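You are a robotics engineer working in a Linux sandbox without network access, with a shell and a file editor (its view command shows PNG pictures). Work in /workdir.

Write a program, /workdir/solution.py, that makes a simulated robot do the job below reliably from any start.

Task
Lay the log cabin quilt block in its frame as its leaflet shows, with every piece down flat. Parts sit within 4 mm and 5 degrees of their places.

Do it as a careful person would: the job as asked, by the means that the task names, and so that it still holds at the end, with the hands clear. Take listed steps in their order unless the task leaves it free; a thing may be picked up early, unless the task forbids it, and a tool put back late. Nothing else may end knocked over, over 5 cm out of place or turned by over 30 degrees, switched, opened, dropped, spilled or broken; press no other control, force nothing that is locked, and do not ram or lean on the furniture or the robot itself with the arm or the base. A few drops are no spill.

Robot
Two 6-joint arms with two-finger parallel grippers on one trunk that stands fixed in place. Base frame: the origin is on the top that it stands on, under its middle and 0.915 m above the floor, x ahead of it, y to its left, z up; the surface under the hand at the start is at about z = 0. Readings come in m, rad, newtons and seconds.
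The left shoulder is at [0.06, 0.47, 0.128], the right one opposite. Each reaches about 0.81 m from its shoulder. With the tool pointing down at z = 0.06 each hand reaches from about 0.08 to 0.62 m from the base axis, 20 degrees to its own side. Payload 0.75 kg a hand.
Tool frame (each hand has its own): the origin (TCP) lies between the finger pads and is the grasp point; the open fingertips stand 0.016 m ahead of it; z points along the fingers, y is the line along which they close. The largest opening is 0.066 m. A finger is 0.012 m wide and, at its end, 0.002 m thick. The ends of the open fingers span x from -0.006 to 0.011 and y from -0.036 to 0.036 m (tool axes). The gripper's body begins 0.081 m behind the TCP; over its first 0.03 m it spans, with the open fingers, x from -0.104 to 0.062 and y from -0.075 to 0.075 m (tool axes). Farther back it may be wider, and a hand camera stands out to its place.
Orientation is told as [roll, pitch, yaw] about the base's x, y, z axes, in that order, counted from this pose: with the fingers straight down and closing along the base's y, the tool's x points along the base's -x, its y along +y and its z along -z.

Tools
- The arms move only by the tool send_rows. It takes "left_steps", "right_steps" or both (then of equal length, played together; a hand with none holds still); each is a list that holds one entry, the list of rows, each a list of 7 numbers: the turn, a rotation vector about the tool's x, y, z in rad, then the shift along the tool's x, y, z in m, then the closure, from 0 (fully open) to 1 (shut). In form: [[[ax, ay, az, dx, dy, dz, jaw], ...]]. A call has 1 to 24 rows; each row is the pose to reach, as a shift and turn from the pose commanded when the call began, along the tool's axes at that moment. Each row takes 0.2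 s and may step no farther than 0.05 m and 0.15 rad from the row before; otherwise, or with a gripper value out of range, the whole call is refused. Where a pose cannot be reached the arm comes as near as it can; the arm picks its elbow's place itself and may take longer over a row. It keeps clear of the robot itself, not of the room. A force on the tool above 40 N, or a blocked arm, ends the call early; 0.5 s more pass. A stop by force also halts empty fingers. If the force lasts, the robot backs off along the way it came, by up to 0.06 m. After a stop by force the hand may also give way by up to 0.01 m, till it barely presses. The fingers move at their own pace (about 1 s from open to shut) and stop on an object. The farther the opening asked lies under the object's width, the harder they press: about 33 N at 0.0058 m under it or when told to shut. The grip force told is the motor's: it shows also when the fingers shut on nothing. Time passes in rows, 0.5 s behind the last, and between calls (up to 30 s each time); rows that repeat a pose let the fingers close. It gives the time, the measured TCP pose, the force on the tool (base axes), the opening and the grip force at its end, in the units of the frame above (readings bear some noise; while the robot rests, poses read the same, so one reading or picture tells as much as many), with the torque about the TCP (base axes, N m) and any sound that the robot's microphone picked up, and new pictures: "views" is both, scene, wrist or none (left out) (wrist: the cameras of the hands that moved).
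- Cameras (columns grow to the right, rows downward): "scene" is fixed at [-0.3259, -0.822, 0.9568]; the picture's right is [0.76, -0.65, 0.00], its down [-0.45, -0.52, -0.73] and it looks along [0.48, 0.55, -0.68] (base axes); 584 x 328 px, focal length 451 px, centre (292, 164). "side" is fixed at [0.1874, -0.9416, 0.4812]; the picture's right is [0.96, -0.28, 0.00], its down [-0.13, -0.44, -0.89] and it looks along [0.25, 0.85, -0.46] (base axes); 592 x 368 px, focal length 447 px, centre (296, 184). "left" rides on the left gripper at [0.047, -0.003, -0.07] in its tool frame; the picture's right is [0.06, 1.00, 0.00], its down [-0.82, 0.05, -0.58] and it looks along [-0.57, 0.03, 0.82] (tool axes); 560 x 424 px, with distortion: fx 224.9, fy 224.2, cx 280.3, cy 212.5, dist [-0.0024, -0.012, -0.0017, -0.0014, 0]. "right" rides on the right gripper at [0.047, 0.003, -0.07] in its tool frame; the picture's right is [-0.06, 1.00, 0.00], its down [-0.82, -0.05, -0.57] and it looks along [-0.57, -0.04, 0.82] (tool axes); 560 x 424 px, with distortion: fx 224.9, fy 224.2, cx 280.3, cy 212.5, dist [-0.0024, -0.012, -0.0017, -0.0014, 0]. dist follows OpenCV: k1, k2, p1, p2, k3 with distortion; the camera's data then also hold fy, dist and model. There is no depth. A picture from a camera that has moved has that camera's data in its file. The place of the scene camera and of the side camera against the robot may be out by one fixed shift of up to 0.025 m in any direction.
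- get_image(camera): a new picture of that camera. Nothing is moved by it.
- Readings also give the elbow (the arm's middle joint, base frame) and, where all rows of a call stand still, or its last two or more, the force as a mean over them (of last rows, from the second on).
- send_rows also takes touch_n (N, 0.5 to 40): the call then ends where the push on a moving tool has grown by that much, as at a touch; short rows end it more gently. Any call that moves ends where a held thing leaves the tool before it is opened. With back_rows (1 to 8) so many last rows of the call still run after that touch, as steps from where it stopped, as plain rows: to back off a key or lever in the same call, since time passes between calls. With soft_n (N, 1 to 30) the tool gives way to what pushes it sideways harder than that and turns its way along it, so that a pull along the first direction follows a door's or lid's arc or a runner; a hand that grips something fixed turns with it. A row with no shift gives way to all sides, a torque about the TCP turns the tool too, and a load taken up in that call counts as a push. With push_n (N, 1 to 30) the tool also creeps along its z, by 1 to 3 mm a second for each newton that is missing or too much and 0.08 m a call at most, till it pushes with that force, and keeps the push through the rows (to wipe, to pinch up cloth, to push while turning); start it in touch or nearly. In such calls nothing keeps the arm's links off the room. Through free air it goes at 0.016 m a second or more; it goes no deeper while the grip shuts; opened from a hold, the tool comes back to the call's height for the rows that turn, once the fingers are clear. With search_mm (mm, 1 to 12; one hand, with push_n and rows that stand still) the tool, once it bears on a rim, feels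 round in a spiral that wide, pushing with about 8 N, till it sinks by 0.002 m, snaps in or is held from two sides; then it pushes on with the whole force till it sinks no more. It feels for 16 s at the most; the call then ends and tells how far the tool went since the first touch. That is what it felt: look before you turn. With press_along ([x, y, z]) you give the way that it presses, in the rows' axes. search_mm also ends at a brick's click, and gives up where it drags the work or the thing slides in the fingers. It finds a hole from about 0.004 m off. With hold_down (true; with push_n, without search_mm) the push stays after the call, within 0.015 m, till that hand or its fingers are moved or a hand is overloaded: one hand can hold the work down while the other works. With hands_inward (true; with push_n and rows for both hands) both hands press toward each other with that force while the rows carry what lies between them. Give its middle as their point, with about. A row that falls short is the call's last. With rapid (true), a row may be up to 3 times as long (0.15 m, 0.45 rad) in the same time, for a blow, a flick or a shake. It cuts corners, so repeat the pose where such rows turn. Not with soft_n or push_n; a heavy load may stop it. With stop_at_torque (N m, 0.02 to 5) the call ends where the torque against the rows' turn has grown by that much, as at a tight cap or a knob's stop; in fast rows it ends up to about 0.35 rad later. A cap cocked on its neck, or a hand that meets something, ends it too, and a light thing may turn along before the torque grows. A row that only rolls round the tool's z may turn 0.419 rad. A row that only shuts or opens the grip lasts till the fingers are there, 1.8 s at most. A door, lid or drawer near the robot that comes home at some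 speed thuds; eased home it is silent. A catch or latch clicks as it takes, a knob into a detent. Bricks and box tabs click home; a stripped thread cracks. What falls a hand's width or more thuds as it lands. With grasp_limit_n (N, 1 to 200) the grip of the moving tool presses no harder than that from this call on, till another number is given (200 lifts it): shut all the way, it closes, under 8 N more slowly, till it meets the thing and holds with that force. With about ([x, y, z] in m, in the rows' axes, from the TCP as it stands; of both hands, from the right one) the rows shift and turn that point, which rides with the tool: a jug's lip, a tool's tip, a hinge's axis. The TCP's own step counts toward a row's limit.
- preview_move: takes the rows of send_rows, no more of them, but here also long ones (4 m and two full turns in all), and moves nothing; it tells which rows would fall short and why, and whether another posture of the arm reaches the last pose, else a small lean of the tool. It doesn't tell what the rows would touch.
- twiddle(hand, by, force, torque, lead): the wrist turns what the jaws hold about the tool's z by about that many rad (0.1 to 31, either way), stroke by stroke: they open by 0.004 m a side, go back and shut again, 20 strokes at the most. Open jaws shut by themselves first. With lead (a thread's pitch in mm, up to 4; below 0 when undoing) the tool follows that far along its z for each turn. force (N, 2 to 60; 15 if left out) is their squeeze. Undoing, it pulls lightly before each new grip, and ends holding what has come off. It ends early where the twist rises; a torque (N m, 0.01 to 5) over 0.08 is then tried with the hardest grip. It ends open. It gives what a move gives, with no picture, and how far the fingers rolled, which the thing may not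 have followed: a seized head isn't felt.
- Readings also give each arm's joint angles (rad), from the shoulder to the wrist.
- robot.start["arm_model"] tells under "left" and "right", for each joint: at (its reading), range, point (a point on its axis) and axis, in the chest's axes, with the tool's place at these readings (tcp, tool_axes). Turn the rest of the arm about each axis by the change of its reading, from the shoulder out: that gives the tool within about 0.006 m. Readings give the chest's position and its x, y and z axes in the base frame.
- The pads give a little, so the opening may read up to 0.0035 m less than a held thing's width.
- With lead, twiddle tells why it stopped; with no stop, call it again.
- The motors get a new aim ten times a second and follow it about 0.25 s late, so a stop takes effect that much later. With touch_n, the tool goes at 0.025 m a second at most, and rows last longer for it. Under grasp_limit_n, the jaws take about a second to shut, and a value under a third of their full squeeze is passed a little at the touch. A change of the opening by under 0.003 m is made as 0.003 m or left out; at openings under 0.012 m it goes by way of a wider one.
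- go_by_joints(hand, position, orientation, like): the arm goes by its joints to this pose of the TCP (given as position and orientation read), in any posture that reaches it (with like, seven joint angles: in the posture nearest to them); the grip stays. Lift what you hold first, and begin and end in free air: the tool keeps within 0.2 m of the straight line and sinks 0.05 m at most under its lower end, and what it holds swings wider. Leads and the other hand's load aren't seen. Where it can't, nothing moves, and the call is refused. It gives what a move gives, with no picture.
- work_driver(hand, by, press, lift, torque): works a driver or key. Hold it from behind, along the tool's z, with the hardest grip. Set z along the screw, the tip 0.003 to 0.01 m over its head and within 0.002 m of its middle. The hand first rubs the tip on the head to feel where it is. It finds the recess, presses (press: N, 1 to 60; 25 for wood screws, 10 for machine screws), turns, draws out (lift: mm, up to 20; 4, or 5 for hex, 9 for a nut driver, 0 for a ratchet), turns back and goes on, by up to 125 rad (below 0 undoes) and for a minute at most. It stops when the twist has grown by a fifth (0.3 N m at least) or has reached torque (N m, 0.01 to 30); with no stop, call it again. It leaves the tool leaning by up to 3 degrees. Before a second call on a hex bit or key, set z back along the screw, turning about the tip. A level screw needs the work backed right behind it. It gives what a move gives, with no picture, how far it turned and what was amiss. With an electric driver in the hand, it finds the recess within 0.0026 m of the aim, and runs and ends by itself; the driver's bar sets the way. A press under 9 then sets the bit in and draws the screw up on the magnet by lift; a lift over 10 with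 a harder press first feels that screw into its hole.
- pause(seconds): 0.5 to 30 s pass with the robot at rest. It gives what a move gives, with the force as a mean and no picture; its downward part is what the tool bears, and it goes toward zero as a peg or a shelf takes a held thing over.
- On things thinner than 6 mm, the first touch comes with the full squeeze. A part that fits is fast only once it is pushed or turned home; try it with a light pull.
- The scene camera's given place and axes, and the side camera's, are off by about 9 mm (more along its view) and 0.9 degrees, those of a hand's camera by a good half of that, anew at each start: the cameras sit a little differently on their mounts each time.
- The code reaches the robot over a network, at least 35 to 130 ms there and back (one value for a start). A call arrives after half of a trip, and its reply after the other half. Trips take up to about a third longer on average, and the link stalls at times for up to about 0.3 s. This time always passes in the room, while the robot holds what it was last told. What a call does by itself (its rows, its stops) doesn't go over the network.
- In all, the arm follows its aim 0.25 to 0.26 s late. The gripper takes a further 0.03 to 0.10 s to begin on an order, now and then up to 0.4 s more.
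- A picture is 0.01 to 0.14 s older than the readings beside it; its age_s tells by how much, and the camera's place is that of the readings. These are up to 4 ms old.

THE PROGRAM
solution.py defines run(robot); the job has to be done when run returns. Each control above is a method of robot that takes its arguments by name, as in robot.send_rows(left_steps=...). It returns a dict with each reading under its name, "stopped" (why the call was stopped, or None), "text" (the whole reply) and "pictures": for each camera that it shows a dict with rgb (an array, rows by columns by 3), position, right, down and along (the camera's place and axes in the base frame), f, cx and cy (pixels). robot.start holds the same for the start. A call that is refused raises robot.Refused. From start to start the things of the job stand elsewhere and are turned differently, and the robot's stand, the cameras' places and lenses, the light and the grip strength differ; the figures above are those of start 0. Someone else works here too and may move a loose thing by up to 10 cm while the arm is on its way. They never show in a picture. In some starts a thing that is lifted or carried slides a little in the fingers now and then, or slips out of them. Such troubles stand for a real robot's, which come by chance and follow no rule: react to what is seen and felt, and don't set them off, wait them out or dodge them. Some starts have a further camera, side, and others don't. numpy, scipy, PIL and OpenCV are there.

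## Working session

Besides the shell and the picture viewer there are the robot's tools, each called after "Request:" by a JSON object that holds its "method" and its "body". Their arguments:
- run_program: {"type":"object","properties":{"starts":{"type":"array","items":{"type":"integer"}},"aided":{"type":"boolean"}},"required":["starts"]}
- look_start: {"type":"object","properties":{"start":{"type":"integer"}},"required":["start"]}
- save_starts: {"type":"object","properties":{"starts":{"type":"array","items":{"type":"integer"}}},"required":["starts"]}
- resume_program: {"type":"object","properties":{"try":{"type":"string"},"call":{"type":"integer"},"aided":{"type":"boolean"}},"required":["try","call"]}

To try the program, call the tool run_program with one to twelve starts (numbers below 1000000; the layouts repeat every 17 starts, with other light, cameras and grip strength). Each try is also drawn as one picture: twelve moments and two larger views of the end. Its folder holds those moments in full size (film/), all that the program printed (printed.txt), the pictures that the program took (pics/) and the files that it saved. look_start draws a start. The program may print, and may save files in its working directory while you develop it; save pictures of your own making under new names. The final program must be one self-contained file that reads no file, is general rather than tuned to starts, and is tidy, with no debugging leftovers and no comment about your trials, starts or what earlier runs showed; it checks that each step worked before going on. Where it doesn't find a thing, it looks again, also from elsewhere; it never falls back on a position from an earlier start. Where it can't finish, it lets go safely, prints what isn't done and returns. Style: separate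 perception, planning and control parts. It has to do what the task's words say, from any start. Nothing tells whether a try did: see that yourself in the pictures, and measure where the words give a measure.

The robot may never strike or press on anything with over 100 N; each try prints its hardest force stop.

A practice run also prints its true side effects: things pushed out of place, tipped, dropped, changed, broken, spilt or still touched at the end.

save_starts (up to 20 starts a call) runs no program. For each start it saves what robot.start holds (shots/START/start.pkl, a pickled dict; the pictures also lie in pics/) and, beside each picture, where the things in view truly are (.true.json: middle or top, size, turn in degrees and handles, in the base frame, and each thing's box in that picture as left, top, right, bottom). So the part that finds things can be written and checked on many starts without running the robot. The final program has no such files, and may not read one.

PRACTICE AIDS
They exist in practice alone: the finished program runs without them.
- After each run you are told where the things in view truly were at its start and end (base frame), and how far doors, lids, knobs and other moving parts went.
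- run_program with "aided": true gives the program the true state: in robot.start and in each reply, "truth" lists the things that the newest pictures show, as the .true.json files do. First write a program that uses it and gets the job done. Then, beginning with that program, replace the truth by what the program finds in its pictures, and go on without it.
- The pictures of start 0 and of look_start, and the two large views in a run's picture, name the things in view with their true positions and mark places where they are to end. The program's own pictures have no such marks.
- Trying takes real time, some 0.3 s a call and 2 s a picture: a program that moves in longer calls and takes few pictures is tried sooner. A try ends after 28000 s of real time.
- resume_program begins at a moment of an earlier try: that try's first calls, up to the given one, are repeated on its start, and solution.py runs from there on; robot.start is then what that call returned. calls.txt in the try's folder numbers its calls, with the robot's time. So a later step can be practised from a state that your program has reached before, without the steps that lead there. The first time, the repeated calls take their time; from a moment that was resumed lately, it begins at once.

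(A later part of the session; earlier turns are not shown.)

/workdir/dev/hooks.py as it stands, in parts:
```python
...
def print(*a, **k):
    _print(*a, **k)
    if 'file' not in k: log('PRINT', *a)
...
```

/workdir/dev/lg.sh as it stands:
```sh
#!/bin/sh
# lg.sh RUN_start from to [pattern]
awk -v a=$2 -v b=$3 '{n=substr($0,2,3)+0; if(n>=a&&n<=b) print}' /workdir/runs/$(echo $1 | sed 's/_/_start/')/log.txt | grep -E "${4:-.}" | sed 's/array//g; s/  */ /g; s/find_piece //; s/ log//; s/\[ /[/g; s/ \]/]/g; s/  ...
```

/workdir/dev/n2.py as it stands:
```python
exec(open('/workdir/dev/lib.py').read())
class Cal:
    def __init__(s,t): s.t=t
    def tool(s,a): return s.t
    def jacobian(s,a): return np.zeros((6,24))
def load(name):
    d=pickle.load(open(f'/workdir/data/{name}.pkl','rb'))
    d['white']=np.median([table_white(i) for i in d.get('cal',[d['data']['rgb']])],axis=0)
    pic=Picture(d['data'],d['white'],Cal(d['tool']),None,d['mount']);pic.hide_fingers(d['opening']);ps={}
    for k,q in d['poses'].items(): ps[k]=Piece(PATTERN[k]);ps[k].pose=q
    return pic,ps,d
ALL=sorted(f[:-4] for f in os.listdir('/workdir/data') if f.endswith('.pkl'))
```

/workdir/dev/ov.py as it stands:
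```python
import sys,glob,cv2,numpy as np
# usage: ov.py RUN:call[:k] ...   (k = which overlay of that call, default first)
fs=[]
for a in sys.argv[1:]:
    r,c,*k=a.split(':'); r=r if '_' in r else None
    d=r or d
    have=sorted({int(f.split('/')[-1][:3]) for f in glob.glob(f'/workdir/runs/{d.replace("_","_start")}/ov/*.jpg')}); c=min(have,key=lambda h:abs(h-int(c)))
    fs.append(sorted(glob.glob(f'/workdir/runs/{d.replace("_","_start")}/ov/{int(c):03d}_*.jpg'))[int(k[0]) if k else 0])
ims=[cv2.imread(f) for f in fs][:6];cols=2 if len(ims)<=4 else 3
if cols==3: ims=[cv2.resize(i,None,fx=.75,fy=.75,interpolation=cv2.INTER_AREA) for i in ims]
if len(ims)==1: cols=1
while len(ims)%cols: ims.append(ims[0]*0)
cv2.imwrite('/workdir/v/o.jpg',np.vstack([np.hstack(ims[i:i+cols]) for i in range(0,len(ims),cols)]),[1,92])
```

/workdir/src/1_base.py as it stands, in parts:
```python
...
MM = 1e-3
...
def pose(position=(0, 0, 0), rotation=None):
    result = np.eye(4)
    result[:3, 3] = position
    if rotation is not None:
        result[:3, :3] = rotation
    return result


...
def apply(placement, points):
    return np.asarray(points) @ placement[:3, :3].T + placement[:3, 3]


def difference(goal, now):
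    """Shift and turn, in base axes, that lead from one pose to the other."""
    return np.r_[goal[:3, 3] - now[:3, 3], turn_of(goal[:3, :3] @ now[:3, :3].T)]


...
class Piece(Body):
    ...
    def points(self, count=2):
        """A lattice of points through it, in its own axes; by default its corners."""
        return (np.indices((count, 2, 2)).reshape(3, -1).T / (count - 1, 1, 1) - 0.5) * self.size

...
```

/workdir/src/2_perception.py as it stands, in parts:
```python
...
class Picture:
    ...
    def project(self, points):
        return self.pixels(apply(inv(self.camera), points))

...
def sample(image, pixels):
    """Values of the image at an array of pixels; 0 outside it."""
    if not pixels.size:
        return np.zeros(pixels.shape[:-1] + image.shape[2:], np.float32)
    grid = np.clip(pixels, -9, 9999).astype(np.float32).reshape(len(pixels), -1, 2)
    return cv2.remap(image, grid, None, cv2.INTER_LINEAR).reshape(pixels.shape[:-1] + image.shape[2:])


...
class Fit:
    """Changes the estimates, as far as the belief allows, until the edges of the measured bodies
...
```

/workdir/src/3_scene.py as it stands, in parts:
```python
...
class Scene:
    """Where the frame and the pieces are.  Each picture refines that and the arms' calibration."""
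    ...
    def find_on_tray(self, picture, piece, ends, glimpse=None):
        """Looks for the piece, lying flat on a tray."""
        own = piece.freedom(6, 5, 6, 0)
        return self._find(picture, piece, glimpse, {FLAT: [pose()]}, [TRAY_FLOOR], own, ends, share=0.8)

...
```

```bash
cd /workdir && export OMP_NUM_THREADS=1; cat /tmp/a.txt; cat > dev/n6.py <<'EOF'
# whole detection on the labelled pictures
exec(open('/workdir/dev/n2.py').read())
np.set_printoptions(precision=2)
def visible(pic,p): return sample(pic.clear,pic.project(apply(p.pose,p.points(9)*(1.15,1,1)))).min()>.99
SUP=[];_o=Fit.support
def sup(s,*b):
    r=_o(s,*b);SUP.append((r,b[0].pose));return r
Fit.support=sup
Scene.put=lambda s,p,q,own,w:setattr(p,'pose',q)
n=0;t=time.time()
names=sys.argv[2:] or ALL[int(sys.argv[1])::2]
for name in names:
    pic,ps,d=load(name);sc=Scene([]);out=[]
    for k,p in enumerate(sc.pieces):
        if k not in ps and name[0]=='s': continue
        SUP.clear();f=sc.find_on_tray(pic,p,2)
        if f and (k not in ps or norm(difference(p.pose,ps[k].pose)[:2])>.02):
            out.append(f'FALSE {p.name} {p.pose[:3,3]/MM}'+''.join(f' (e{r.edges:.2f} c{r.colour:.2f} {np.round(r.ends,2)})' for r,q in SUP if q is p.pose))
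        elif not f and k in ps and visible(pic,ps[k]):
            out.append(f'miss {p.name}'+''.join(f' (e{r.edges:.2f} c{r.colour:.2f} {np.round(r.ends,2)} {difference(q,ps[k].pose)[:3]/MM})' for r,q in sorted(SUP,key=lambda x:norm(difference(x[1],ps[k].pose)[:2]))[:1]))
        n+=k in ps and visible(pic,ps[k])
    if out: print(name,'; '.join(out),flush=True)
print(n,'visible',time.time()-t)
EOF
(python3 dev/n6.py 0 > /tmp/n6a.txt 2>&1 &); (python3 dev/n6.py 1 > /tmp/n6b.txt 2>&1 &); sleep 1; W=190 dev/lg.sh 033_79 90 200 "" | head -90
```

```text
132 score [0.62 1.29 1.48] margin [-0.12  0.44  0.86] not first 1 lost 0
   [0.62 0.74 1.   1.  ] r73l short cream log
   [1.15 0.93 0.   1.  ] r67l short cream log
   [1.23 1.01 0.   1.  ] s159r long cream log
   [1.23 0.89 0.   1.  ] r24l short cream log
   [1.35 1.   0.   1.  ] s163r long cream log
   [1.13 0.78 0.   1.  ] s145r long cream log
   [1.32 0.89 0.   1.  ] r64l short cream log
   [1.38 0.92 0.   1.  ] r56l short cream log
[90 171] settle miss [0.3 -0. 0.1 -0. -0.1 0.1] calls 1
[92 175] move l [249. 181.6 84.1] -6 miss [-0.7 1.1 -2. 0.3 0.2 0.1] calls 1 op 23.2
[92 175] HAND_ON left long pink
[92 175] FORCED DROP mid long pink
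[93 178] move l [187.2 38.3 85.2] -4 miss [0.5 1.2 1.4 0.2 -0.1 -0.1] calls 1 op 23.2
[95 180] PRINT Mishap: forced drop.
[96 180] GIVE_UP_HOLD
[97 182] SEARCH long pink
[98 184] move l [160. 42.8 180.] 0 miss [-1.6 0.3 -2.5 0.1 0.2 0.] calls 1 op 65.2
[99 184] find_on_tray e2 short cream True (([152.7, 250.2, 19.6]), ([0., 0., -5.3]), 0)
[99 184] find_anyhow e0 long pink True (([180., 64.6, 5.4]), ([-0.5, -0.7, -3.]), 1)
[100 195] move l [117.8 67.8 88.] -3 miss [0.2 0.8 -0.6 0.3 -0. -0.] calls 1 op 65.2
[101 195] follow frame True L1520 e0.91 c0.99 ends[1.0, 1.0] rel [0.8 0.5 0. 0. 0.1 -0.1] chi 1.0 at [223.7 -74.5 0.] -3.2
[101 195] find_on_tray e1 long pink True (([179.8, 64.6, 6.1]), ([0., 0., -2.9]), 1)
[101 195] print long pink top [0.09, 0.08] None
[101 195] print long pink top [0.04, 0.07] None
[101 195] find_anyhow e1 long pink True (([179.7, 64.7, 6.6]), ([0.2, 0.2, -2.8]), 1)
[101 195] print long pink top [0.09, 0.08] None
[101 195] print long pink top [0.04, 0.04] None
[101 195] PICK right long pink
[102 216] move l [200. 220. 300.] 0 miss [-1.2 0.2 -0.4 0.1 0.3 -0.3] calls 1 op 65.2
[103 221] move r [117.5 67.7 88.] -3 miss [-0.9 -1.2 0.6 -0.1 0.2 0.2] calls 1 op 40.3
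[104 221] follow frame True L1258 e0.96 c0.99 ends[1.0, 1.0] rel [0.3 0.4 -0.1 0. 0. -0.] chi 0.7 at [223.9 -74.7 0.] -3.2
[104 221] print long pink other [0.86] [0.2 0.1 0.1 0.2 -0.2 -0.]
[104 221] print long pink top [0.1, 0.09] None
[104 221] print long pink top [0.03, 0.06] None
[104 221] WAY [0.6 12. 0.] snags 0
[104 221] DRAG right long pink
[106 229] move r [179.6 60.6 40.2] -3 miss [0.4 -1.2 1. -0.1 -0. 0.1] calls 1 op 0.0
[107 233] move r [180.4 75.5 26.2] -3 miss [0.6 0.7 5.8 0.4 -0. -0.2] calls 1 op 0.0
[108 235] move r [181. 76.2 41.9] -3 miss [-0.4 -0.7 -2.3 0. 0. 0.] calls 1 op 0.0
[109 238] move r [118.2 79.7 88.] -3 miss [1.2 -1.1 -0.8 0. -0. 0.2] calls 1 op 40.0
[110 238] follow frame True L1128 e0.93 c0.99 ends[1.0, 1.0] rel [0.2 0.4 0. -0. 0. -0.1] chi 0.3 at [223.9 -75. 0.] -3.1
[110 238] print long pink other [0.32, 0.93] [1.1 -3.7 -0.1 0.2 0.1 -2.6]
[110 238] print long pink top [0.01, 0.09] None
[110 238] print long pink top [0.01, 0.13] None
[111 245] move r [158.4 74.5 39.8] -6 miss [-0.9 0.9 -1. -0.2 -0. 0.1] calls 1 op 40.0
[112 245] follow frame True L1294 e0.93 c0.98 ends[1.0, 1.0] rel [-0.2 0.3 0.3 -0. -0. 0.] chi 0.9 at [223.9 -75.2 0.] -3.1
[112 245] print long pink other [0.89] [-0.2 0.3 0.7 -0.1 0.2 0.]
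[112 245] print long pink top [0.01, 0.1] None
[112 245] print long pink top [0.01, 0.13] None
[112 245] REACH_DOWN right long pink
[114 252] move r [158.3 74.6 34.4] -6 miss [0.5 0.2 0.1 0.1 0.1 0.1] calls 1 op 30.0
[115 254] move r [158.4 74.8 21.4] -6 miss [0.3 0.7 9. 0.7 -0.1 0.] calls 1 op 29.3
[115 254] PRINT Mishap: the fingers do not get down beside the long pink.
[115 254] PICK right long pink
[116 257] move r [119.4 78.8 88.] -6 miss [0.4 -0. -1.1 -0.1 0.1 -0.1] calls 1 op 40.3
[117 257] follow frame True L1175 e0.96 c0.99 ends[1.0, 1.0] rel [0.2 -0.2 -0.1 -0. 0.1 -0.] chi 0.9 at [223.9 -75. 0.] -3.1
[117 257] print long pink other [0.93] [-0.4 0.1 0.3 0.1 0.4 -0.]
[117 257] print long pink top [0.03, 0.1] None
[117 257] print long pink top [-0.0, 0.1] None
[117 257] WAY [0.4 4. 0.] snags 1
[117 257] DRAG right long pink
[119 264] move r [180.9 71.4 40.5] -6 miss [-0.2 -0. 0. -0.1 -0.1 0.1] calls 1 op 0.0
[120 268] move r [181.6 78.3 26.5] -6 miss [0.7 0.7 5.3 0.3 -0.1 -0.3] calls 1 op 0.0
[121 270] move r [182.3 79. 41.8] -6 miss [-0.1 -0.2 -0.6 -0.1 0. 0.] calls 1 op 0.0
[122 272] move r [119.5 82.9 88.] -6 miss [0.5 0.6 -3.6 -0.2 0. -0.] calls 1 op 40.0
[123 272] follow frame True L1076 e0.97 c0.99 ends[1.0, 1.0] rel [0.1 0. 0. -0. -0. 0.] chi 0.4 at [223.7 -75. 0.] -3.1
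[123 272] print long pink other [0.92] [-0.1 -3.7 0.2 -0.1 0.2 -0.]
[123 272] print long pink top [0.04, 0.12] None
[123 272] print long pink top [0.04, 0.12] None
[123 272] GRASP merit 28 room 1.9 op 32 depth 5
[124 278] move r [181.1 72.4 40.3] -6 miss [1.3 0.8 -0.6 0. 0.1 -0.3] calls 1 op 40.0
[125 278] follow frame True L1391 e0.96 c0.99 ends[0.88, 1.0] rel [-0.1 0.4 0.4 -0. 0. 0.] chi 0.9 at [223.7 -75.3 0.] -3.1
[125 278] print long pink other [0.87] [-0.1 0.3 0.5 -0.1 0.1 0.]
[125 278] print long pink top [0.03, 0.2] None
[125 278] print long pink top [0.0, 0.16] None
[125 278] REACH_DOWN right long pink
[127 284] move r [180.9 72.7 34.7] -6 miss [-0.2 -0.4 -1.3 -0.1 0. 0.1] calls 1 op 30.9
[128 286] move r [180.9 72.9 25.3] -6 miss [0.1 0.5 5.8 0.2 -0.1 0.1] calls 1 op 30.9
[128 286] PRINT Mishap: the fingers do not get down beside the long pink.
[128 286] PICK right long pink
[129 289] move r [119. 79.3 88.] -6 miss [0.1 -0.4 -0.1 -0.3 0. -0.1] calls 1 op 41.0
[130 289] follow frame True L1180 e0.95 c0.99 ends[1.0, 1.0] rel [-0.1 0.2 -0.1 0. 0.1 -0.1] chi 0.8 at [223.9 -75.3 0.] -3.1
[130 289] print long pink other [0.92] [-0.2 -0.2 0.1 -0.3 0.4 0.1]
[130 289] print long pink top [0.03, 0.06] None
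[130 289] print long pink top [-0.03, 0.13] None
[130 289] WAY [1.2 11.9 0.] snags 2
[130 289] DRAG right long pink
[132 297] move r [180.6 68.7 40.6] -6 miss [-0.1 -0.3 0.8 0.2 0.1 0.1] calls 1 op 0.0
[133 301] move r [182. 83.6 26.6] -6 miss [1.1 -0. 5.9 0.5 -0. -0.] calls 1 op 0.0
[134 303] move r [183.1 83.6 42.5] -6 miss [0. -0.8 -1. -0.1 0. 0.] calls 1 op 0.0
[135 306] move r [120.1 90.8 88.] -6 miss [-0.9 -0.8 -0.2 -0.3 -0. 0.] calls 1 op 40.0
[136 306] follow frame True L1001 e0.96 c0.99 ends[1.0, 1.0] rel [-0.2 -0. -0. -0. 0. 0.] chi 0.4 at [224.1 -75.3 0.] -3.1
[136 306] print long pink other [0.01, 0.47] None
[136 306] follow long pink True L495 e0.99 c1.00 ends[1.0, 1.0] rel [-0.5 10.7 0.3 -0. 0.1 0.2] chi 2.4 at [181.6 73.9 6.7] -5.8
[136 306] print long pink top [0.05, 0.11] None
[136 306] print long pink top [0.01, 0.11] None
[137 313] move r [181.6 73.4 40.2] -6 miss [-0. 0.6 -0.7 -0.1 0.2 -0.1] calls 1 op 40.0
[138 313] follow frame True L1380 e0.96 c0.99 ends[1.0, 1.0] rel [0.3 0.1 0.2 0. 0. 0.1] chi 1.1 at [223.8 -75.3 0.] -3.1
```

```bash
cd /workdir && export OMP_NUM_THREADS=1; W=150 dev/lg.sh 033_79 138 200 "" | grep -v "print\|follow frame" | head -70; python3 dev/ov.py 033_79:101:1 :104:1 :112:1 :125:1
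```

```text
[138 313] REACH_DOWN right long pink
[140 320] move r [181.4 74. 34.8] -6 miss [0.3 -0.1 -0.4 -0.2 0.1 -0.2] calls 1 op 30.9
[141 322] move r [181.4 74.1 25.4] -6 miss [0.4 1.2 6.4 0.2 -0. 0.1] calls 1 op 30.9
[141 322] PRINT Mishap: the fingers do not get down beside the long pink.
[141 322] PICK right long pink
[142 324] move r [119.5 80.6 88.] -6 miss [-1. -0.4 -2.3 -0.5 0.1 0.1] calls 1 op 41.0
[143 324] WAY [0.4 4. 0.] snags 3
[143 324] DRAG right long pink
[145 330] move r [181.4 72.6 40.3] -6 miss [0.6 0. -0.9 -0.2 0.1 -0.1] calls 1 op 0.0
[146 334] move r [182.1 79.5 26.3] -6 miss [0.4 0.4 5.4 0.3 -0.1 0.1] calls 1 op 0.0
[147 336] move r [182.5 79.9 41.7] -6 miss [0.1 -0. 0.3 0.1 -0. -0.1] calls 1 op 0.0
[148 338] move r [120. 84.3 88.] -6 miss [-0.3 -0.4 1.8 0.3 0.1 0.] calls 1 op 40.0
[150 343] move r [181.2 73.7 40.6] -6 miss [0.3 -1.1 3.1 0.1 0.1 -0.] calls 1 op 40.0
[151 343] REACH_DOWN right long pink
[153 348] move r [181.3 74. 34.7] -6 miss [0.1 -0.2 0.1 0. 0. -0.2] calls 1 op 30.9
[154 350] move r [181.3 74.1 25.3] -6 miss [0.5 1.5 5.8 0.5 -0. -0.1] calls 1 op 30.9
[154 350] PRINT Mishap: the fingers do not get down beside the long pink.
[154 350] PICK right long pink
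[155 353] move r [119.4 80.6 88.] -6 miss [-1. 0.2 -1.4 -0.2 0. 0.2] calls 1 op 41.0
[156 353] WAY [1.2 11.9 0.] snags 4
[156 353] DRAG right long pink
[158 360] move r [180.8 70.2 40.5] -6 miss [-0.4 -0.3 1.4 -0.1 0.1 -0.1] calls 1 op 0.0
[159 364] move r [182.3 85.1 26.5] -6 miss [0.1 0.5 5.4 0.2 -0.1 -0.2] calls 1 op 0.0
[160 366] move r [182.4 85.6 41.8] -6 miss [0.6 0.8 0.1 0.1 -0. 0.] calls 1 op 0.0
[161 368] move r [120.4 92.4 88.] -6 miss [-0.3 -0.6 -3.5 -0.4 0.1 -0.] calls 1 op 40.0
[162 368] follow long pink True L488 e1.00 c1.00 ends[1.0, 1.0] rel [-0.3 10. 0.5 -0. -0. 0.4] chi 2.4 at [181.5 75.9 6.3] -6.1
[163 375] move r [181.6 75.4 39.8] -6 miss [-0.9 -0. -0.6 -0.1 0. -0.3] calls 1 op 40.0
[164 375] REACH_DOWN right long pink
[166 382] move r [181.4 75.9 34.9] -6 miss [0.5 0.4 1.1 0.2 -0.1 -0.3] calls 1 op 30.9
[167 384] move r [181.4 76.1 25.5] -6 miss [0.2 0.5 5.4 0.3 -0. 0.2] calls 1 op 30.8
[167 384] PRINT Mishap: the fingers do not get down beside the long pink.
[167 384] PICK right long pink
[168 386] move r [119.5 82.7 88.] -6 miss [-0.7 0.1 0.4 0. -0. -0.1] calls 1 op 41.0
[169 386] WAY [0.4 4. 0.] snags 5
[169 386] DRAG right long pink
[172 394] move r [181.1 74.4 40.6] -6 miss [-0.8 0.5 -0.6 -0.2 -0. 0.2] calls 2 op 0.0
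[173 398] move r [181.8 81.4 26.6] -6 miss [0.4 1.6 5.3 0.6 -0.2 -0.1] calls 1 op 0.0
[174 400] move r [182.2 82.9 41.9] -6 miss [-0.4 -0.5 -1.1 -0.1 0. 0.1] calls 1 op 0.0
[175 403] move r [119.7 86.3 88.] -6 miss [0.1 -0. -1.6 -0.1 0. -0.1] calls 1 op 40.0
[177 408] move r [181.6 75.5 40.4] -6 miss [0.4 -0.1 2.3 0.3 0. -0.1] calls 1 op 40.0
[178 408] REACH_DOWN right long pink
[180 413] move r [181.6 75.8 34.7] -6 miss [-1.6 -0.6 0. -0.1 -0. -0.1] calls 1 op 30.9
[181 416] move r [181.6 76. 25.3] -6 miss [-0.9 1.2 5.5 0.6 -0.2 0.1] calls 1 op 30.9
[181 416] PRINT Mishap: the fingers do not get down beside the long pink.
[181 416] PICK right long pink
[182 418] move r [119.7 82.7 88.] -6 miss [-0.9 -0. 2.4 0.2 0. 0.2] calls 1 op 41.0
[183 418] WAY [1.3 11.9 0.] snags 6
[183 418] DRAG right long pink
[187 428] move r [180.9 72.2 40.9] -6 miss [-0.4 -0.4 0.3 -0.2 0.1 -0.] calls 3 op 0.0
[188 431] move r [182.5 87.1 26.9] -6 miss [0.8 -0.3 5. 0.3 -0.1 -0.1] calls 1 op 0.0
[189 433] move r [183.3 86.8 41.9] -6 miss [0. -0.9 -0.6 -0.2 0. -0.1] calls 1 op 0.0
[190 436] move r [120.7 94.7 88.] -6 miss [0.7 -0.9 -0.6 0. -0. -0.1] calls 1 op 40.0
[191 436] follow long pink True L446 e0.99 c1.00 ends[1.0, 1.0] rel [-0.1 10.4 0.4 -0.1 0. 0.2] chi 2.4 at [181.6 77.7 6.9] -6.2
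[192 442] move r [181.7 77.2 40.4] -6 miss [-0.5 -2.5 -6.1 -0.6 0.2 -0.2] calls 1 op 40.0
[193 442] REACH_DOWN right long pink
[195 446] move r [181.7 77.7 34.9] -6 miss [-0.1 0.5 -1.8 0.3 -0. -0.] calls 1 op 30.9
[196 448] move r [181.7 77.8 25.5] -6 miss [0.1 0.5 5. 0.6 -0.2 -0.] calls 1 op 30.9
[196 448] PRINT Mishap: the fingers do not get down beside the long pink.
[196 448] PRINT Not done, as the fingers do not get down beside the long pink. Not laid: long pink log, short pink log, long purple log, short purple 
[198 455] move r [240. -370. 300.] 0 miss [-0.6 -0.9 -0.1 0.1 -0. -0.] calls 2 op 30.9
[198 455] cpu 141
```

View /workdir/v/o.jpg

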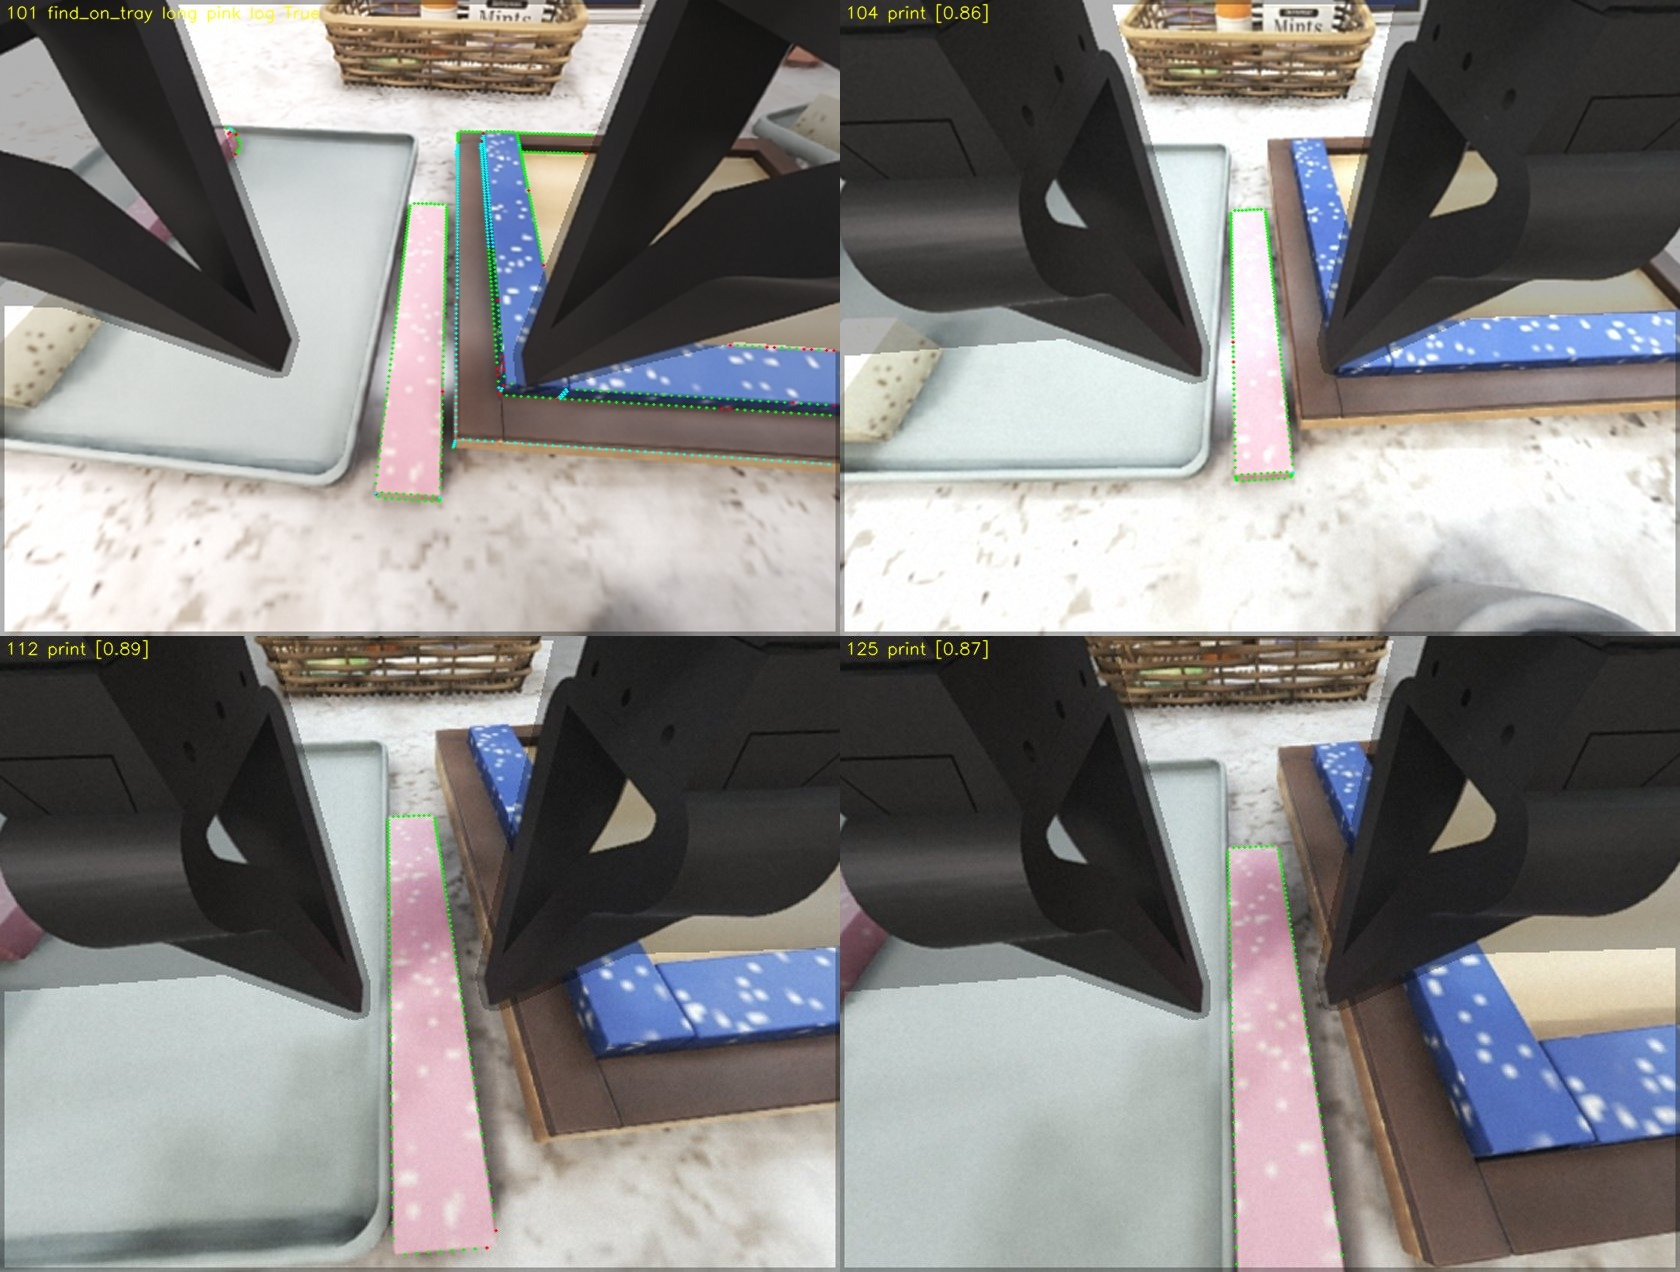

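```bash
cd /workdir && export OMP_NUM_THREADS=1; W=170 dev/lg.sh 033_62 20 150 "" | grep -v "  move\|settle" | head -120; cat /tmp/n6a.txt /tmp/n6b.txt
```

```text
[20 51] move l [183.3 310.3 88.] -10 miss [0.9 -0.8 1.5 -0.1 -0. 0.1] calls 1 op 41.0
[21 51] follow long blue True L501 e0.91 c1.00 ends[0.88, 1.0] rel [7.3 1.9 0.9 -0. 0. -0.] chi 1.5 at [249. 297.9 12.5] -8.3
[22 54] move l [249. 297.9 46.] -8 miss [-2.1 0.4 -0.7 0.2 0.1 0.1] calls 1 op 41.0
[23 54] print long blue top [0.04, 0.23] None
[23 54] follow long blue False L586 e0.12 c0.44 ends[0.0] rel [-0.3 2.2 -1.1 0. 0. -0.] chi 1.5 at [250.6 295.5 13.8] -9.7
[23 54] PRINT Mishap: the long blue is not where it was.
[23 54] SEARCH long blue
[24 59] move l [219. 297.9 180.] 0 miss [-0.9 -0.6 -0.7 0.1 0.2 -0.1] calls 1 op 65.7
[25 59] find_anyhow e0 long blue True (([224., 288., 11.]), ([1.2, 1.5, -8.]), 1)
[26 68] move l [150. 298.3 88.] -8 miss [1.3 -2.1 1.1 -0.1 -0. 0.] calls 1 op 65.7
[27 68] find_on_tray e1 long blue True (([221.3, 285.7, 13.2]), ([0., 0., -7.8]), 1)
[27 68] print long blue top [1.0] [0.2 -0.3 -0.7 0.1 0. -0.]
[27 68] PICK left long blue
[28 70] move l [147.4 295.6 88.] -8 miss [0.9 -1.3 0.7 -0.2 -0.2 -0.] calls 1 op 41.0
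[29 70] print long blue top [0.99] [0.3 -0.3 -0.1 -0.1 -0.1 0.1]
[30 73] move l [221.6 285.3 46.] -8 miss [-1.2 0.8 -0.3 0.3 0.1 0.] calls 1 op 41.0
[31 73] print long blue top [0.98] [0.1 3.7 0.1 0.2 0.1 0.]
[31 73] REACH_DOWN left long blue
[32 75] move l [222.1 289. 40.1] -8 miss [0.9 -0.2 0.4 -0. 0.2 0.] calls 1 op 41.0
[33 78] move l [222.3 289. 27.1] -8 miss [1.1 -0.4 -0.3 -0. -0.1 0.2] calls 1 op 41.0
[36 84] move l [222.1 288.5 85.] -8 miss [0.3 0.7 -1. 0.2 0.2 -0.] calls 1 op 23.2
[36 84] INSERT left long blue
[36 84] FORCED DROP mid long blue
[37 86] move l [206.4 200.4 91.3] -7 miss [-0.5 0.9 -0.5 0.3 0.2 0.1] calls 1 op 23.2
[39 88] PRINT Mishap: forced drop.
[40 89] GIVE_UP_HOLD
[41 90] SEARCH long blue
[42 92] move l [174.3 205.1 180.] 0 miss [-0.2 -0.5 -0.7 0.2 0.1 -0.1] calls 1 op 65.4
[43 92] find_on_tray e2 long pink True (([246.3, 177.1, 13.2]), ([0., 0., -8.4]), 0)
[43 92] find_on_tray e2 short pink True (([284.8, 234.2, 13.9]), ([0., 0., -7.1]), 0)
[43 92] find_anyhow e0 long blue True (([211., 221.6, 34.9]), ([7.6, 8.8, -10.4]), 1)
[44 107] move l [137.5 235.1 108.4] -10 miss [0.6 -0. 0.5 0. -0. -0.1] calls 1 op 65.4
[45 107] find_on_tray e1 long blue False False
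[45 107] find_anyhow e1 long blue True (([207., 222.6, 29.5]), ([-1.9, 5., -11.2]), 1)
[45 107] print long blue top [0.04, 0.23] None
[45 107] print long blue top [0.04, 0.12] None
[45 107] PICK left long blue
[46 124] move l [133.7 237.1 103.] -11 miss [-0.3 -0.4 0.2 -0. 0.1 0.] calls 1 op 40.3
[47 124] print long blue other [0.99] [-0. 0. 0. 2. -0.2 -0.]
[47 124] print long blue top [0.06, 0.22] None
[47 124] print long blue top [0.05, 0.14] None
[48 130] move l [209.3 222.2 62.8] -11 miss [-0.6 1.3 -0. 0.1 -0. 0.2] calls 1 op 40.3
[49 130] print long blue other [0.17, 0.69] [4.7 3.3 -2.1 -1.7 0.2 0.]
[49 130] print long blue top [-0.01, 0.18] None
[49 130] print long blue top [0.03, 0.13] None
[49 130] REACH_DOWN left long blue
[50 136] move l [214.1 225.3 54.5] -11 miss [0. -0.9 1.1 -0.1 -0.1 0.] calls 1 op 40.3
[51 139] move l [212.9 225.1 41.6] -11 miss [-0.3 -0.2 0.9 0. -0.1 -0.2] calls 1 op 40.3
[52 140] PRINT Mishap: the long blue is not in the fingers.
[52 140] GIVE_UP_HOLD
[53 141] SEARCH long blue
[54 144] move l [181.6 224.6 180.] 0 miss [-0.3 0.4 -1.7 0.2 0.1 0.1] calls 1 op 66.1
[55 144] find_anyhow e0 long blue True (([209.3, 221.1, 37.6]), ([0.2, 9.6, -10.3]), 2)
[56 159] move l [135.7 234.4 111.1] -10 miss [-1.2 -1.4 1.2 0. -0.1 0.] calls 1 op 66.1
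[57 159] find_on_tray e1 long blue False False
[57 159] find_anyhow e1 long blue True (([205.8, 220.7, 31.1]), ([-1.8, 5.4, -10.5]), 2)
[57 159] print long blue top [-0.02, 0.24] None
[57 159] print long blue top [0.03, 0.15] None
[57 159] PICK left long blue
[58 176] move l [132.3 234.3 104.6] -10 miss [-0.2 -0.8 0.1 -0.1 -0. 0.2] calls 1 op 41.0
[59 176] print long blue other [0.99] [0.1 0.1 -0.5 1.7 -0.2 -0.1]
[59 176] print long blue top [-0.02, 0.24] None
[59 176] print long blue top [0.02, 0.16] None
[60 183] move l [208.6 220.4 64.] -11 miss [0.3 0.4 -1.7 0.2 0.1 -0.] calls 1 op 41.0
[61 183] print long blue other [-0.01, 0.68] [5.6 3.8 -2.6 -1.6 0.4 0.1]
[61 183] print long blue top [-0.05, 0.18] None
[61 183] print long blue top [0.1, 0.16] None
[61 183] GRASP merit -6 room 2.5 op 32 depth 5
[61 183] REACH_DOWN left long blue
[63 191] move l [214.3 223.8 55.3] -10 miss [2.2 -1.3 1. -0.1 -0.1 -0.] calls 1 op 31.2
[64 193] move l [213.4 223.7 45.9] -10 miss [0.4 -0.1 0.3 -0.1 -0.1 -0.2] calls 1 op 31.2
[65 194] PRINT Mishap: the long blue is not in the fingers.
[65 194] GIVE_UP_HOLD
[66 195] SEARCH long blue
[67 198] move l [181.7 223.5 180.] 0 miss [0. 0.8 -1.2 0.1 0. -0.] calls 1 op 65.7
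[68 198] find_anyhow e0 long blue True (([208.4, 219.3, 17.4]), ([10.5, 3., -6.9]), 3)
[69 212] move l [134.2 228.2 90.9] -7 miss [1.1 -0.2 0.8 -0. 0. 0.2] calls 1 op 65.7
[70 212] find_on_tray e1 long blue False False
[70 212] find_anyhow e1 long blue True (([208.9, 216.8, 17.6]), ([2.3, 2.7, -6.3]), 3)
[70 212] print long blue top [0.02, 0.19] None
[70 212] print long blue top [0.03, 0.18] None
[70 212] PICK left long blue
[71 225] move l [134.6 225. 91.1] -6 miss [1. -0.1 -0. 0.1 0.1 0.1] calls 1 op 41.0
[72 225] print long blue other [1.0] [0. -0. -0.2 -0. -0.1 -0.]
[72 225] print long blue top [0.03, 0.22] None
[72 225] print long blue top [0.02, 0.17] None
[72 225] WAY [-0.9 -8. -0.] snags 2
[72 225] DRAG left long blue
[74 233] move l [209.5 219.1 50.9] -6 miss [-1. 0.6 -1. -0. 0. -0.] calls 1 op 0.0
[75 236] move l [208.3 208.1 36.9] -6 miss [-0. 0.7 1. 0.1 -0. -0.2] calls 1 op 0.0
[76 239] move l [208.2 208.9 47.9] -6 miss [-0.8 1.2 -1. 0.3 0.1 0.] calls 1 op 0.0
[77 241] move l [133.7 217. 90.9] -6 miss [0.9 -0.3 0.1 -0.1 0.1 0.1] calls 1 op 39.9
[78 241] print long blue other [0.99] [2.8 1.3 -4.2 0.4 -2.6 2.]
[78 241] print long blue top [0.03, 0.19] None
[78 241] print long blue top [0.03, 0.15] None
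[78 241] GRASP merit 7 room 1.1 op 32 depth 5
[79 247] move l [144.3 213.5 46.5] -5 miss [0.4 0.6 0.1 -0.2 -0. -0.1] calls 1 op 39.9
[80 247] print long blue other [0.99] [0.4 1. -0.1 -0.5 0.1 0.2]
[80 247] print long blue top [0.01, 0.17] None
[80 247] print long blue top [0.03, 0.19] None
[80 247] GRASP merit -4 room 0.1 op 32 depth 5
[80 247] REACH_DOWN left long blue
[82 254] move l [144.8 214.8 40.] -4 miss [0.8 -1.9 0.4 -0. 0. -0.1] calls 1 op 31.2
[83 256] move l [144.9 215.2 30.6] -4 miss [0. -0.1 -0.3 0.2 0. 0.1] calls 1 op 31.2
[85 260] move l [144.7 215.3 87.8] -4 miss [-0.1 -0.5 -1.3 0.1 0. 0.2] calls 1 op 23.6
[85 260] INSERT left long blue
[86 263] move l [155. 21.2 93.9] -6 miss [-0.5 -0.1 -1.2 0.3 0. 0.2] calls 1 op 23.6
[87 263] held [0.98] [66.6 -0.2 5.8 -0.5 -0. -0.2] 
[87 263] follow frame True L724 e0.83 c0.98 ends[0.96, 1.0] rel [-3. 1.9 -1.7 0.1 -0.1 -0.2] chi 2.6 at [220.6 -78.3 0.] -4.5
[88 265] move l [158.2 11. 59.9] -4 miss [0.4 0.8 0.2 0.2 -0. 0.1] calls 1 op 23.6
[89 265] held [0.98] [66.4 -0.1 5.9 -0.6 0.1 -0.2] 
[89 265] follow frame True L818 e0.95 c0.95 ends[0.89, 1.0] rel [-0.2 0.1 -0.3 -0. 0. -0.] chi 0.8 at [220.8 -78.7 0.] -4.5
[90 270] move l [163.4 10.1 43.1] -4 miss [-1.5 -0.4 -0.2 -0. 0.3 0.1] calls 1 op 23.6
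[91 270] held [0.98] [66.5 -0.1 5.7 -0.4 0. -0.1] 
[91 270] follow frame True L829 e0.96 c0.94 ends[0.97, 1.0] rel [-0. -0.1 -0.1 -0. 0. -0.1] chi 0.6 at [221.1 -78.6 0.] -4.4
[91 270] MISFIT along 0.7 outward [-4.6 -4.7] up [0.7 1.7]
[92 272] move l [163.5 10.1 42.3] -4 miss [-1.3 0.8 -0.6 0.1 0.2 -0.1] calls 1 op 23.6
[92 272] PUSH_OUT left long blue
[92 272] LET_GO
[95 274] held [0.98] [65.9 0.1 4. 0.9 -0.3 -0.] SLID 1.4
r11r miss long green log (e0.88 c1.00 [0.25 1.  ] [ 0.46  0.02 -0.97])
r14r miss long cream log (e0.95 c0.98 [0.24 1.  ] [-1.04 -0.13  1.66])
```

```bash
cd /workdir && export OMP_NUM_THREADS=1; W=170 dev/lg.sh 033_62 96 150 "" | grep -v "settle" | head -120; python3 dev/ov.py 033_62:45:1 :49:0 :119:-1 :121:-1 :123:-1 :131:-1
```

```text
[96 277] move l [162.4 16. 43.4] -4 miss [-0.6 -0.8 -0.8 0.1 -0. -0.1] calls 1 op 23.2
[97 277] held [0.98] [65.9 0.1 4.2 1. -0.5 -0.] 
[97 277] follow frame True L807 e0.99 c0.93 ends[1.0, 1.0] rel [0.3 0. -0.1 -0. 0. 0.1] chi 0.6 at [220.8 -78.7 0.] -4.4
[97 277] MISFIT along -0.3 outward [0.7 0.7] up [-0.2 -1.]
[97 277] LET_GO
[98 278] CHECK left long blue
[99 281] move l [152.8 15.7 97.] -4 miss [-0.1 0.8 -1.3 0. 0.1 0.1] calls 1 op 36.5
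[100 281] follow frame True L1004 e0.95 c0.92 ends[0.9, 1.0] rel [-0.5 0.2 0.1 0. -0. 0.] chi 0.5 at [221.3 -78.8 0.] -4.3
[100 281] print long blue other [0.99] [-0.2 0.2 -0.9 2.5 0. 0.2]
[100 281] print long blue top [0.03, 0.17] None
[100 281] print long blue top [0.03, 0.18] None
[100 281] MISFIT along -0.5 outward [1. 0.8] up [-0.7 -1.4]
[100 281] SEARCH short blue
[101 287] move l [184. 121.3 180.] 0 miss [0.2 1.1 -0.8 0.3 0.2 0.1] calls 1 op 66.1
[102 287] find_on_tray e2 short blue True (([220.9, 120.2, 11.9]), ([0., 0., -6.7]), 0)
[102 287] PICK left short blue
[103 292] move l [159.1 127.5 88.] -7 miss [-0.5 -0.5 1.7 -0.1 -0. 0.1] calls 1 op 41.0
[104 292] follow short blue True L450 e0.96 c1.00 ends[0.62, 1.0] rel [0.3 0.2 0.1 0. 0. 0.1] chi 0.1 at [220.6 120. 11.8] -6.8
[105 294] move l [220.6 120. 45.3] -7 miss [-1.9 1.1 -0.2 0. 0.1 -0.1] calls 1 op 41.0
[106 294] print short blue top [0.98] [0.1 1.7 -0.4 0.2 -0.1 -0.]
[106 294] REACH_DOWN left short blue
[107 297] move l [220.8 121.6 38.9] -7 miss [0.4 0.6 0.7 -0. 0. 0.2] calls 1 op 41.0
[108 299] move l [220.8 121.6 25.9] -7 miss [-0.4 -0.7 0.5 -0.1 -0. -0.2] calls 1 op 41.0
[110 303] move l [220.6 120.8 84.8] -7 miss [-0.5 0.7 -1.9 0.2 0. 0.1] calls 1 op 23.2
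[110 303] HAND_ON left short blue
[110 303] FORCED DROP mid short blue
[111 306] move l [187.1 10.7 92.] -5 miss [-1.4 2.5 -1.2 0.2 0.1 -0.1] calls 1 op 23.2
[113 308] PRINT Mishap: forced drop.
[114 309] GIVE_UP_HOLD
[115 310] SEARCH short blue
[116 312] move l [160. 16.5 180.] 0 miss [-0. -0.2 -1.4 0.2 0. -0.] calls 1 op 65.4
[117 312] find_anyhow e0 short blue False False
[118 319] move l [200. 220. 300.] 0 miss [-0.8 0.3 0.1 0.1 0.1 0.1] calls 1 op 65.4
[119 319] find_on_tray e2 long pink True (([248.7, 177.3, 11.8]), ([0., 0., -6.8]), 0)
[119 319] find_anyhow e0 short blue False False
[120 327] move l [170. 50. 220.] 0 miss [0.4 0.5 -0.3 -0. -0. -0.1] calls 1 op 65.4
[121 327] find_anyhow e0 short blue False False
[122 332] move l [280. 60. 220.] 0 miss [-1.4 -0.3 -0.3 -0.1 -0.1 -0.1] calls 1 op 65.4
[123 332] find_anyhow e0 short blue False False
[124 339] move l [160. 220. 220.] 0 miss [-0.4 -0.2 -0.2 0. -0.2 0.1] calls 1 op 65.4
[125 339] find_anyhow e0 short blue False False
[126 345] move l [290. 220. 220.] 0 miss [0.4 0.5 -1.2 0.3 0.3 -0.1] calls 1 op 65.4
[127 345] find_anyhow e0 short blue False False
[128 350] move l [320. 400. 220.] 0 miss [-0. 0.8 -0.3 0.1 0.2 -0.1] calls 1 op 65.4
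[129 350] find_anyhow e0 short blue False False
[130 354] move l [190. 420. 220.] 0 miss [0.4 -0.8 -0.1 -0.1 -0.2 -0.] calls 1 op 65.4
[131 354] find_anyhow e0 short blue False False
[132 358] move l [200. 220. 300.] 0 miss [-0.8 1.1 -1.1 0.1 0. -0.] calls 1 op 65.4
[133 363] move r [160. 16.5 180.] 0 miss [-0.5 -0.7 0.4 -0.1 0. 0.] calls 1 op 65.4
[134 363] find_anyhow e0 short blue False False
[135 371] move r [240. -370. 300.] 0 miss [0.2 -0.2 -0.6 0. 0.2 0.2] calls 1 op 65.4
[136 371] find_on_tray e2 short green True (([238.3, -397.1, 23.4]), ([0., 0., 22.8]), 0)
[136 371] find_on_tray e2 long cream True (([359.8, -282., 21.9]), ([0., 0., 21.6]), 0)
[136 371] find_anyhow e0 short blue False False
[137 381] move r [170. -50. 220.] 0 miss [0.6 -0.5 0.1 -0.2 -0.1 -0.1] calls 1 op 65.4
[138 381] find_anyhow e0 short blue False False
[139 386] move r [280. -60. 220.] 0 miss [-1.2 -0.9 1.3 -0.1 -0. -0.1] calls 1 op 65.4
[140 386] find_anyhow e0 short blue False False
[141 392] move r [160. -220. 220.] 0 miss [0.8 -0.4 0. 0.1 -0.1 0.1] calls 1 op 65.4
[142 392] find_anyhow e0 short blue False False
[143 397] move r [290. -220. 220.] 0 miss [-1.5 -0.8 -0.4 -0. -0. 0.1] calls 1 op 65.4
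[144 397] find_on_tray e2 short green True (([236.8, -397.1, 17.6]), ([0., 0., 22.2]), 0)
[144 397] find_anyhow e0 short blue False False
[145 402] move r [320. -400. 220.] 0 miss [-1.1 0.9 0.3 0.1 -0.2 0.2] calls 1 op 65.4
[146 402] find_on_tray e2 long green True (([395.6, -398.3, 18.7]), ([0., 0., 22.8]), 0)
[146 402] find_on_tray e2 red hearth square True (([273.2, -514.4, 23.6]), ([0., 0., 22.5]), 0)
[146 402] find_anyhow e0 short blue False False
[147 408] move r [190. -420. 220.] 0 miss [0.3 -1.8 0.1 0.1 -0.1 0.] calls 1 op 65.4
[148 408] find_on_tray e2 short green True (([238.7, -397.3, 20.9]), ([0., 0., 22.9]), 0)
[148 408] find_anyhow e0 short blue False False
[148 408] PRINT Not done, as the short blue is not to be found. Not laid: short blue log, long pink log, short pink log, long purple log, short purple log, long yellow lo
[149 412] move r [240. -370. 300.] 0 miss [0.1 -0.5 -1.1 -0.1 -0. -0.1] calls 1 op 65.4
[149 412] cpu 201
```

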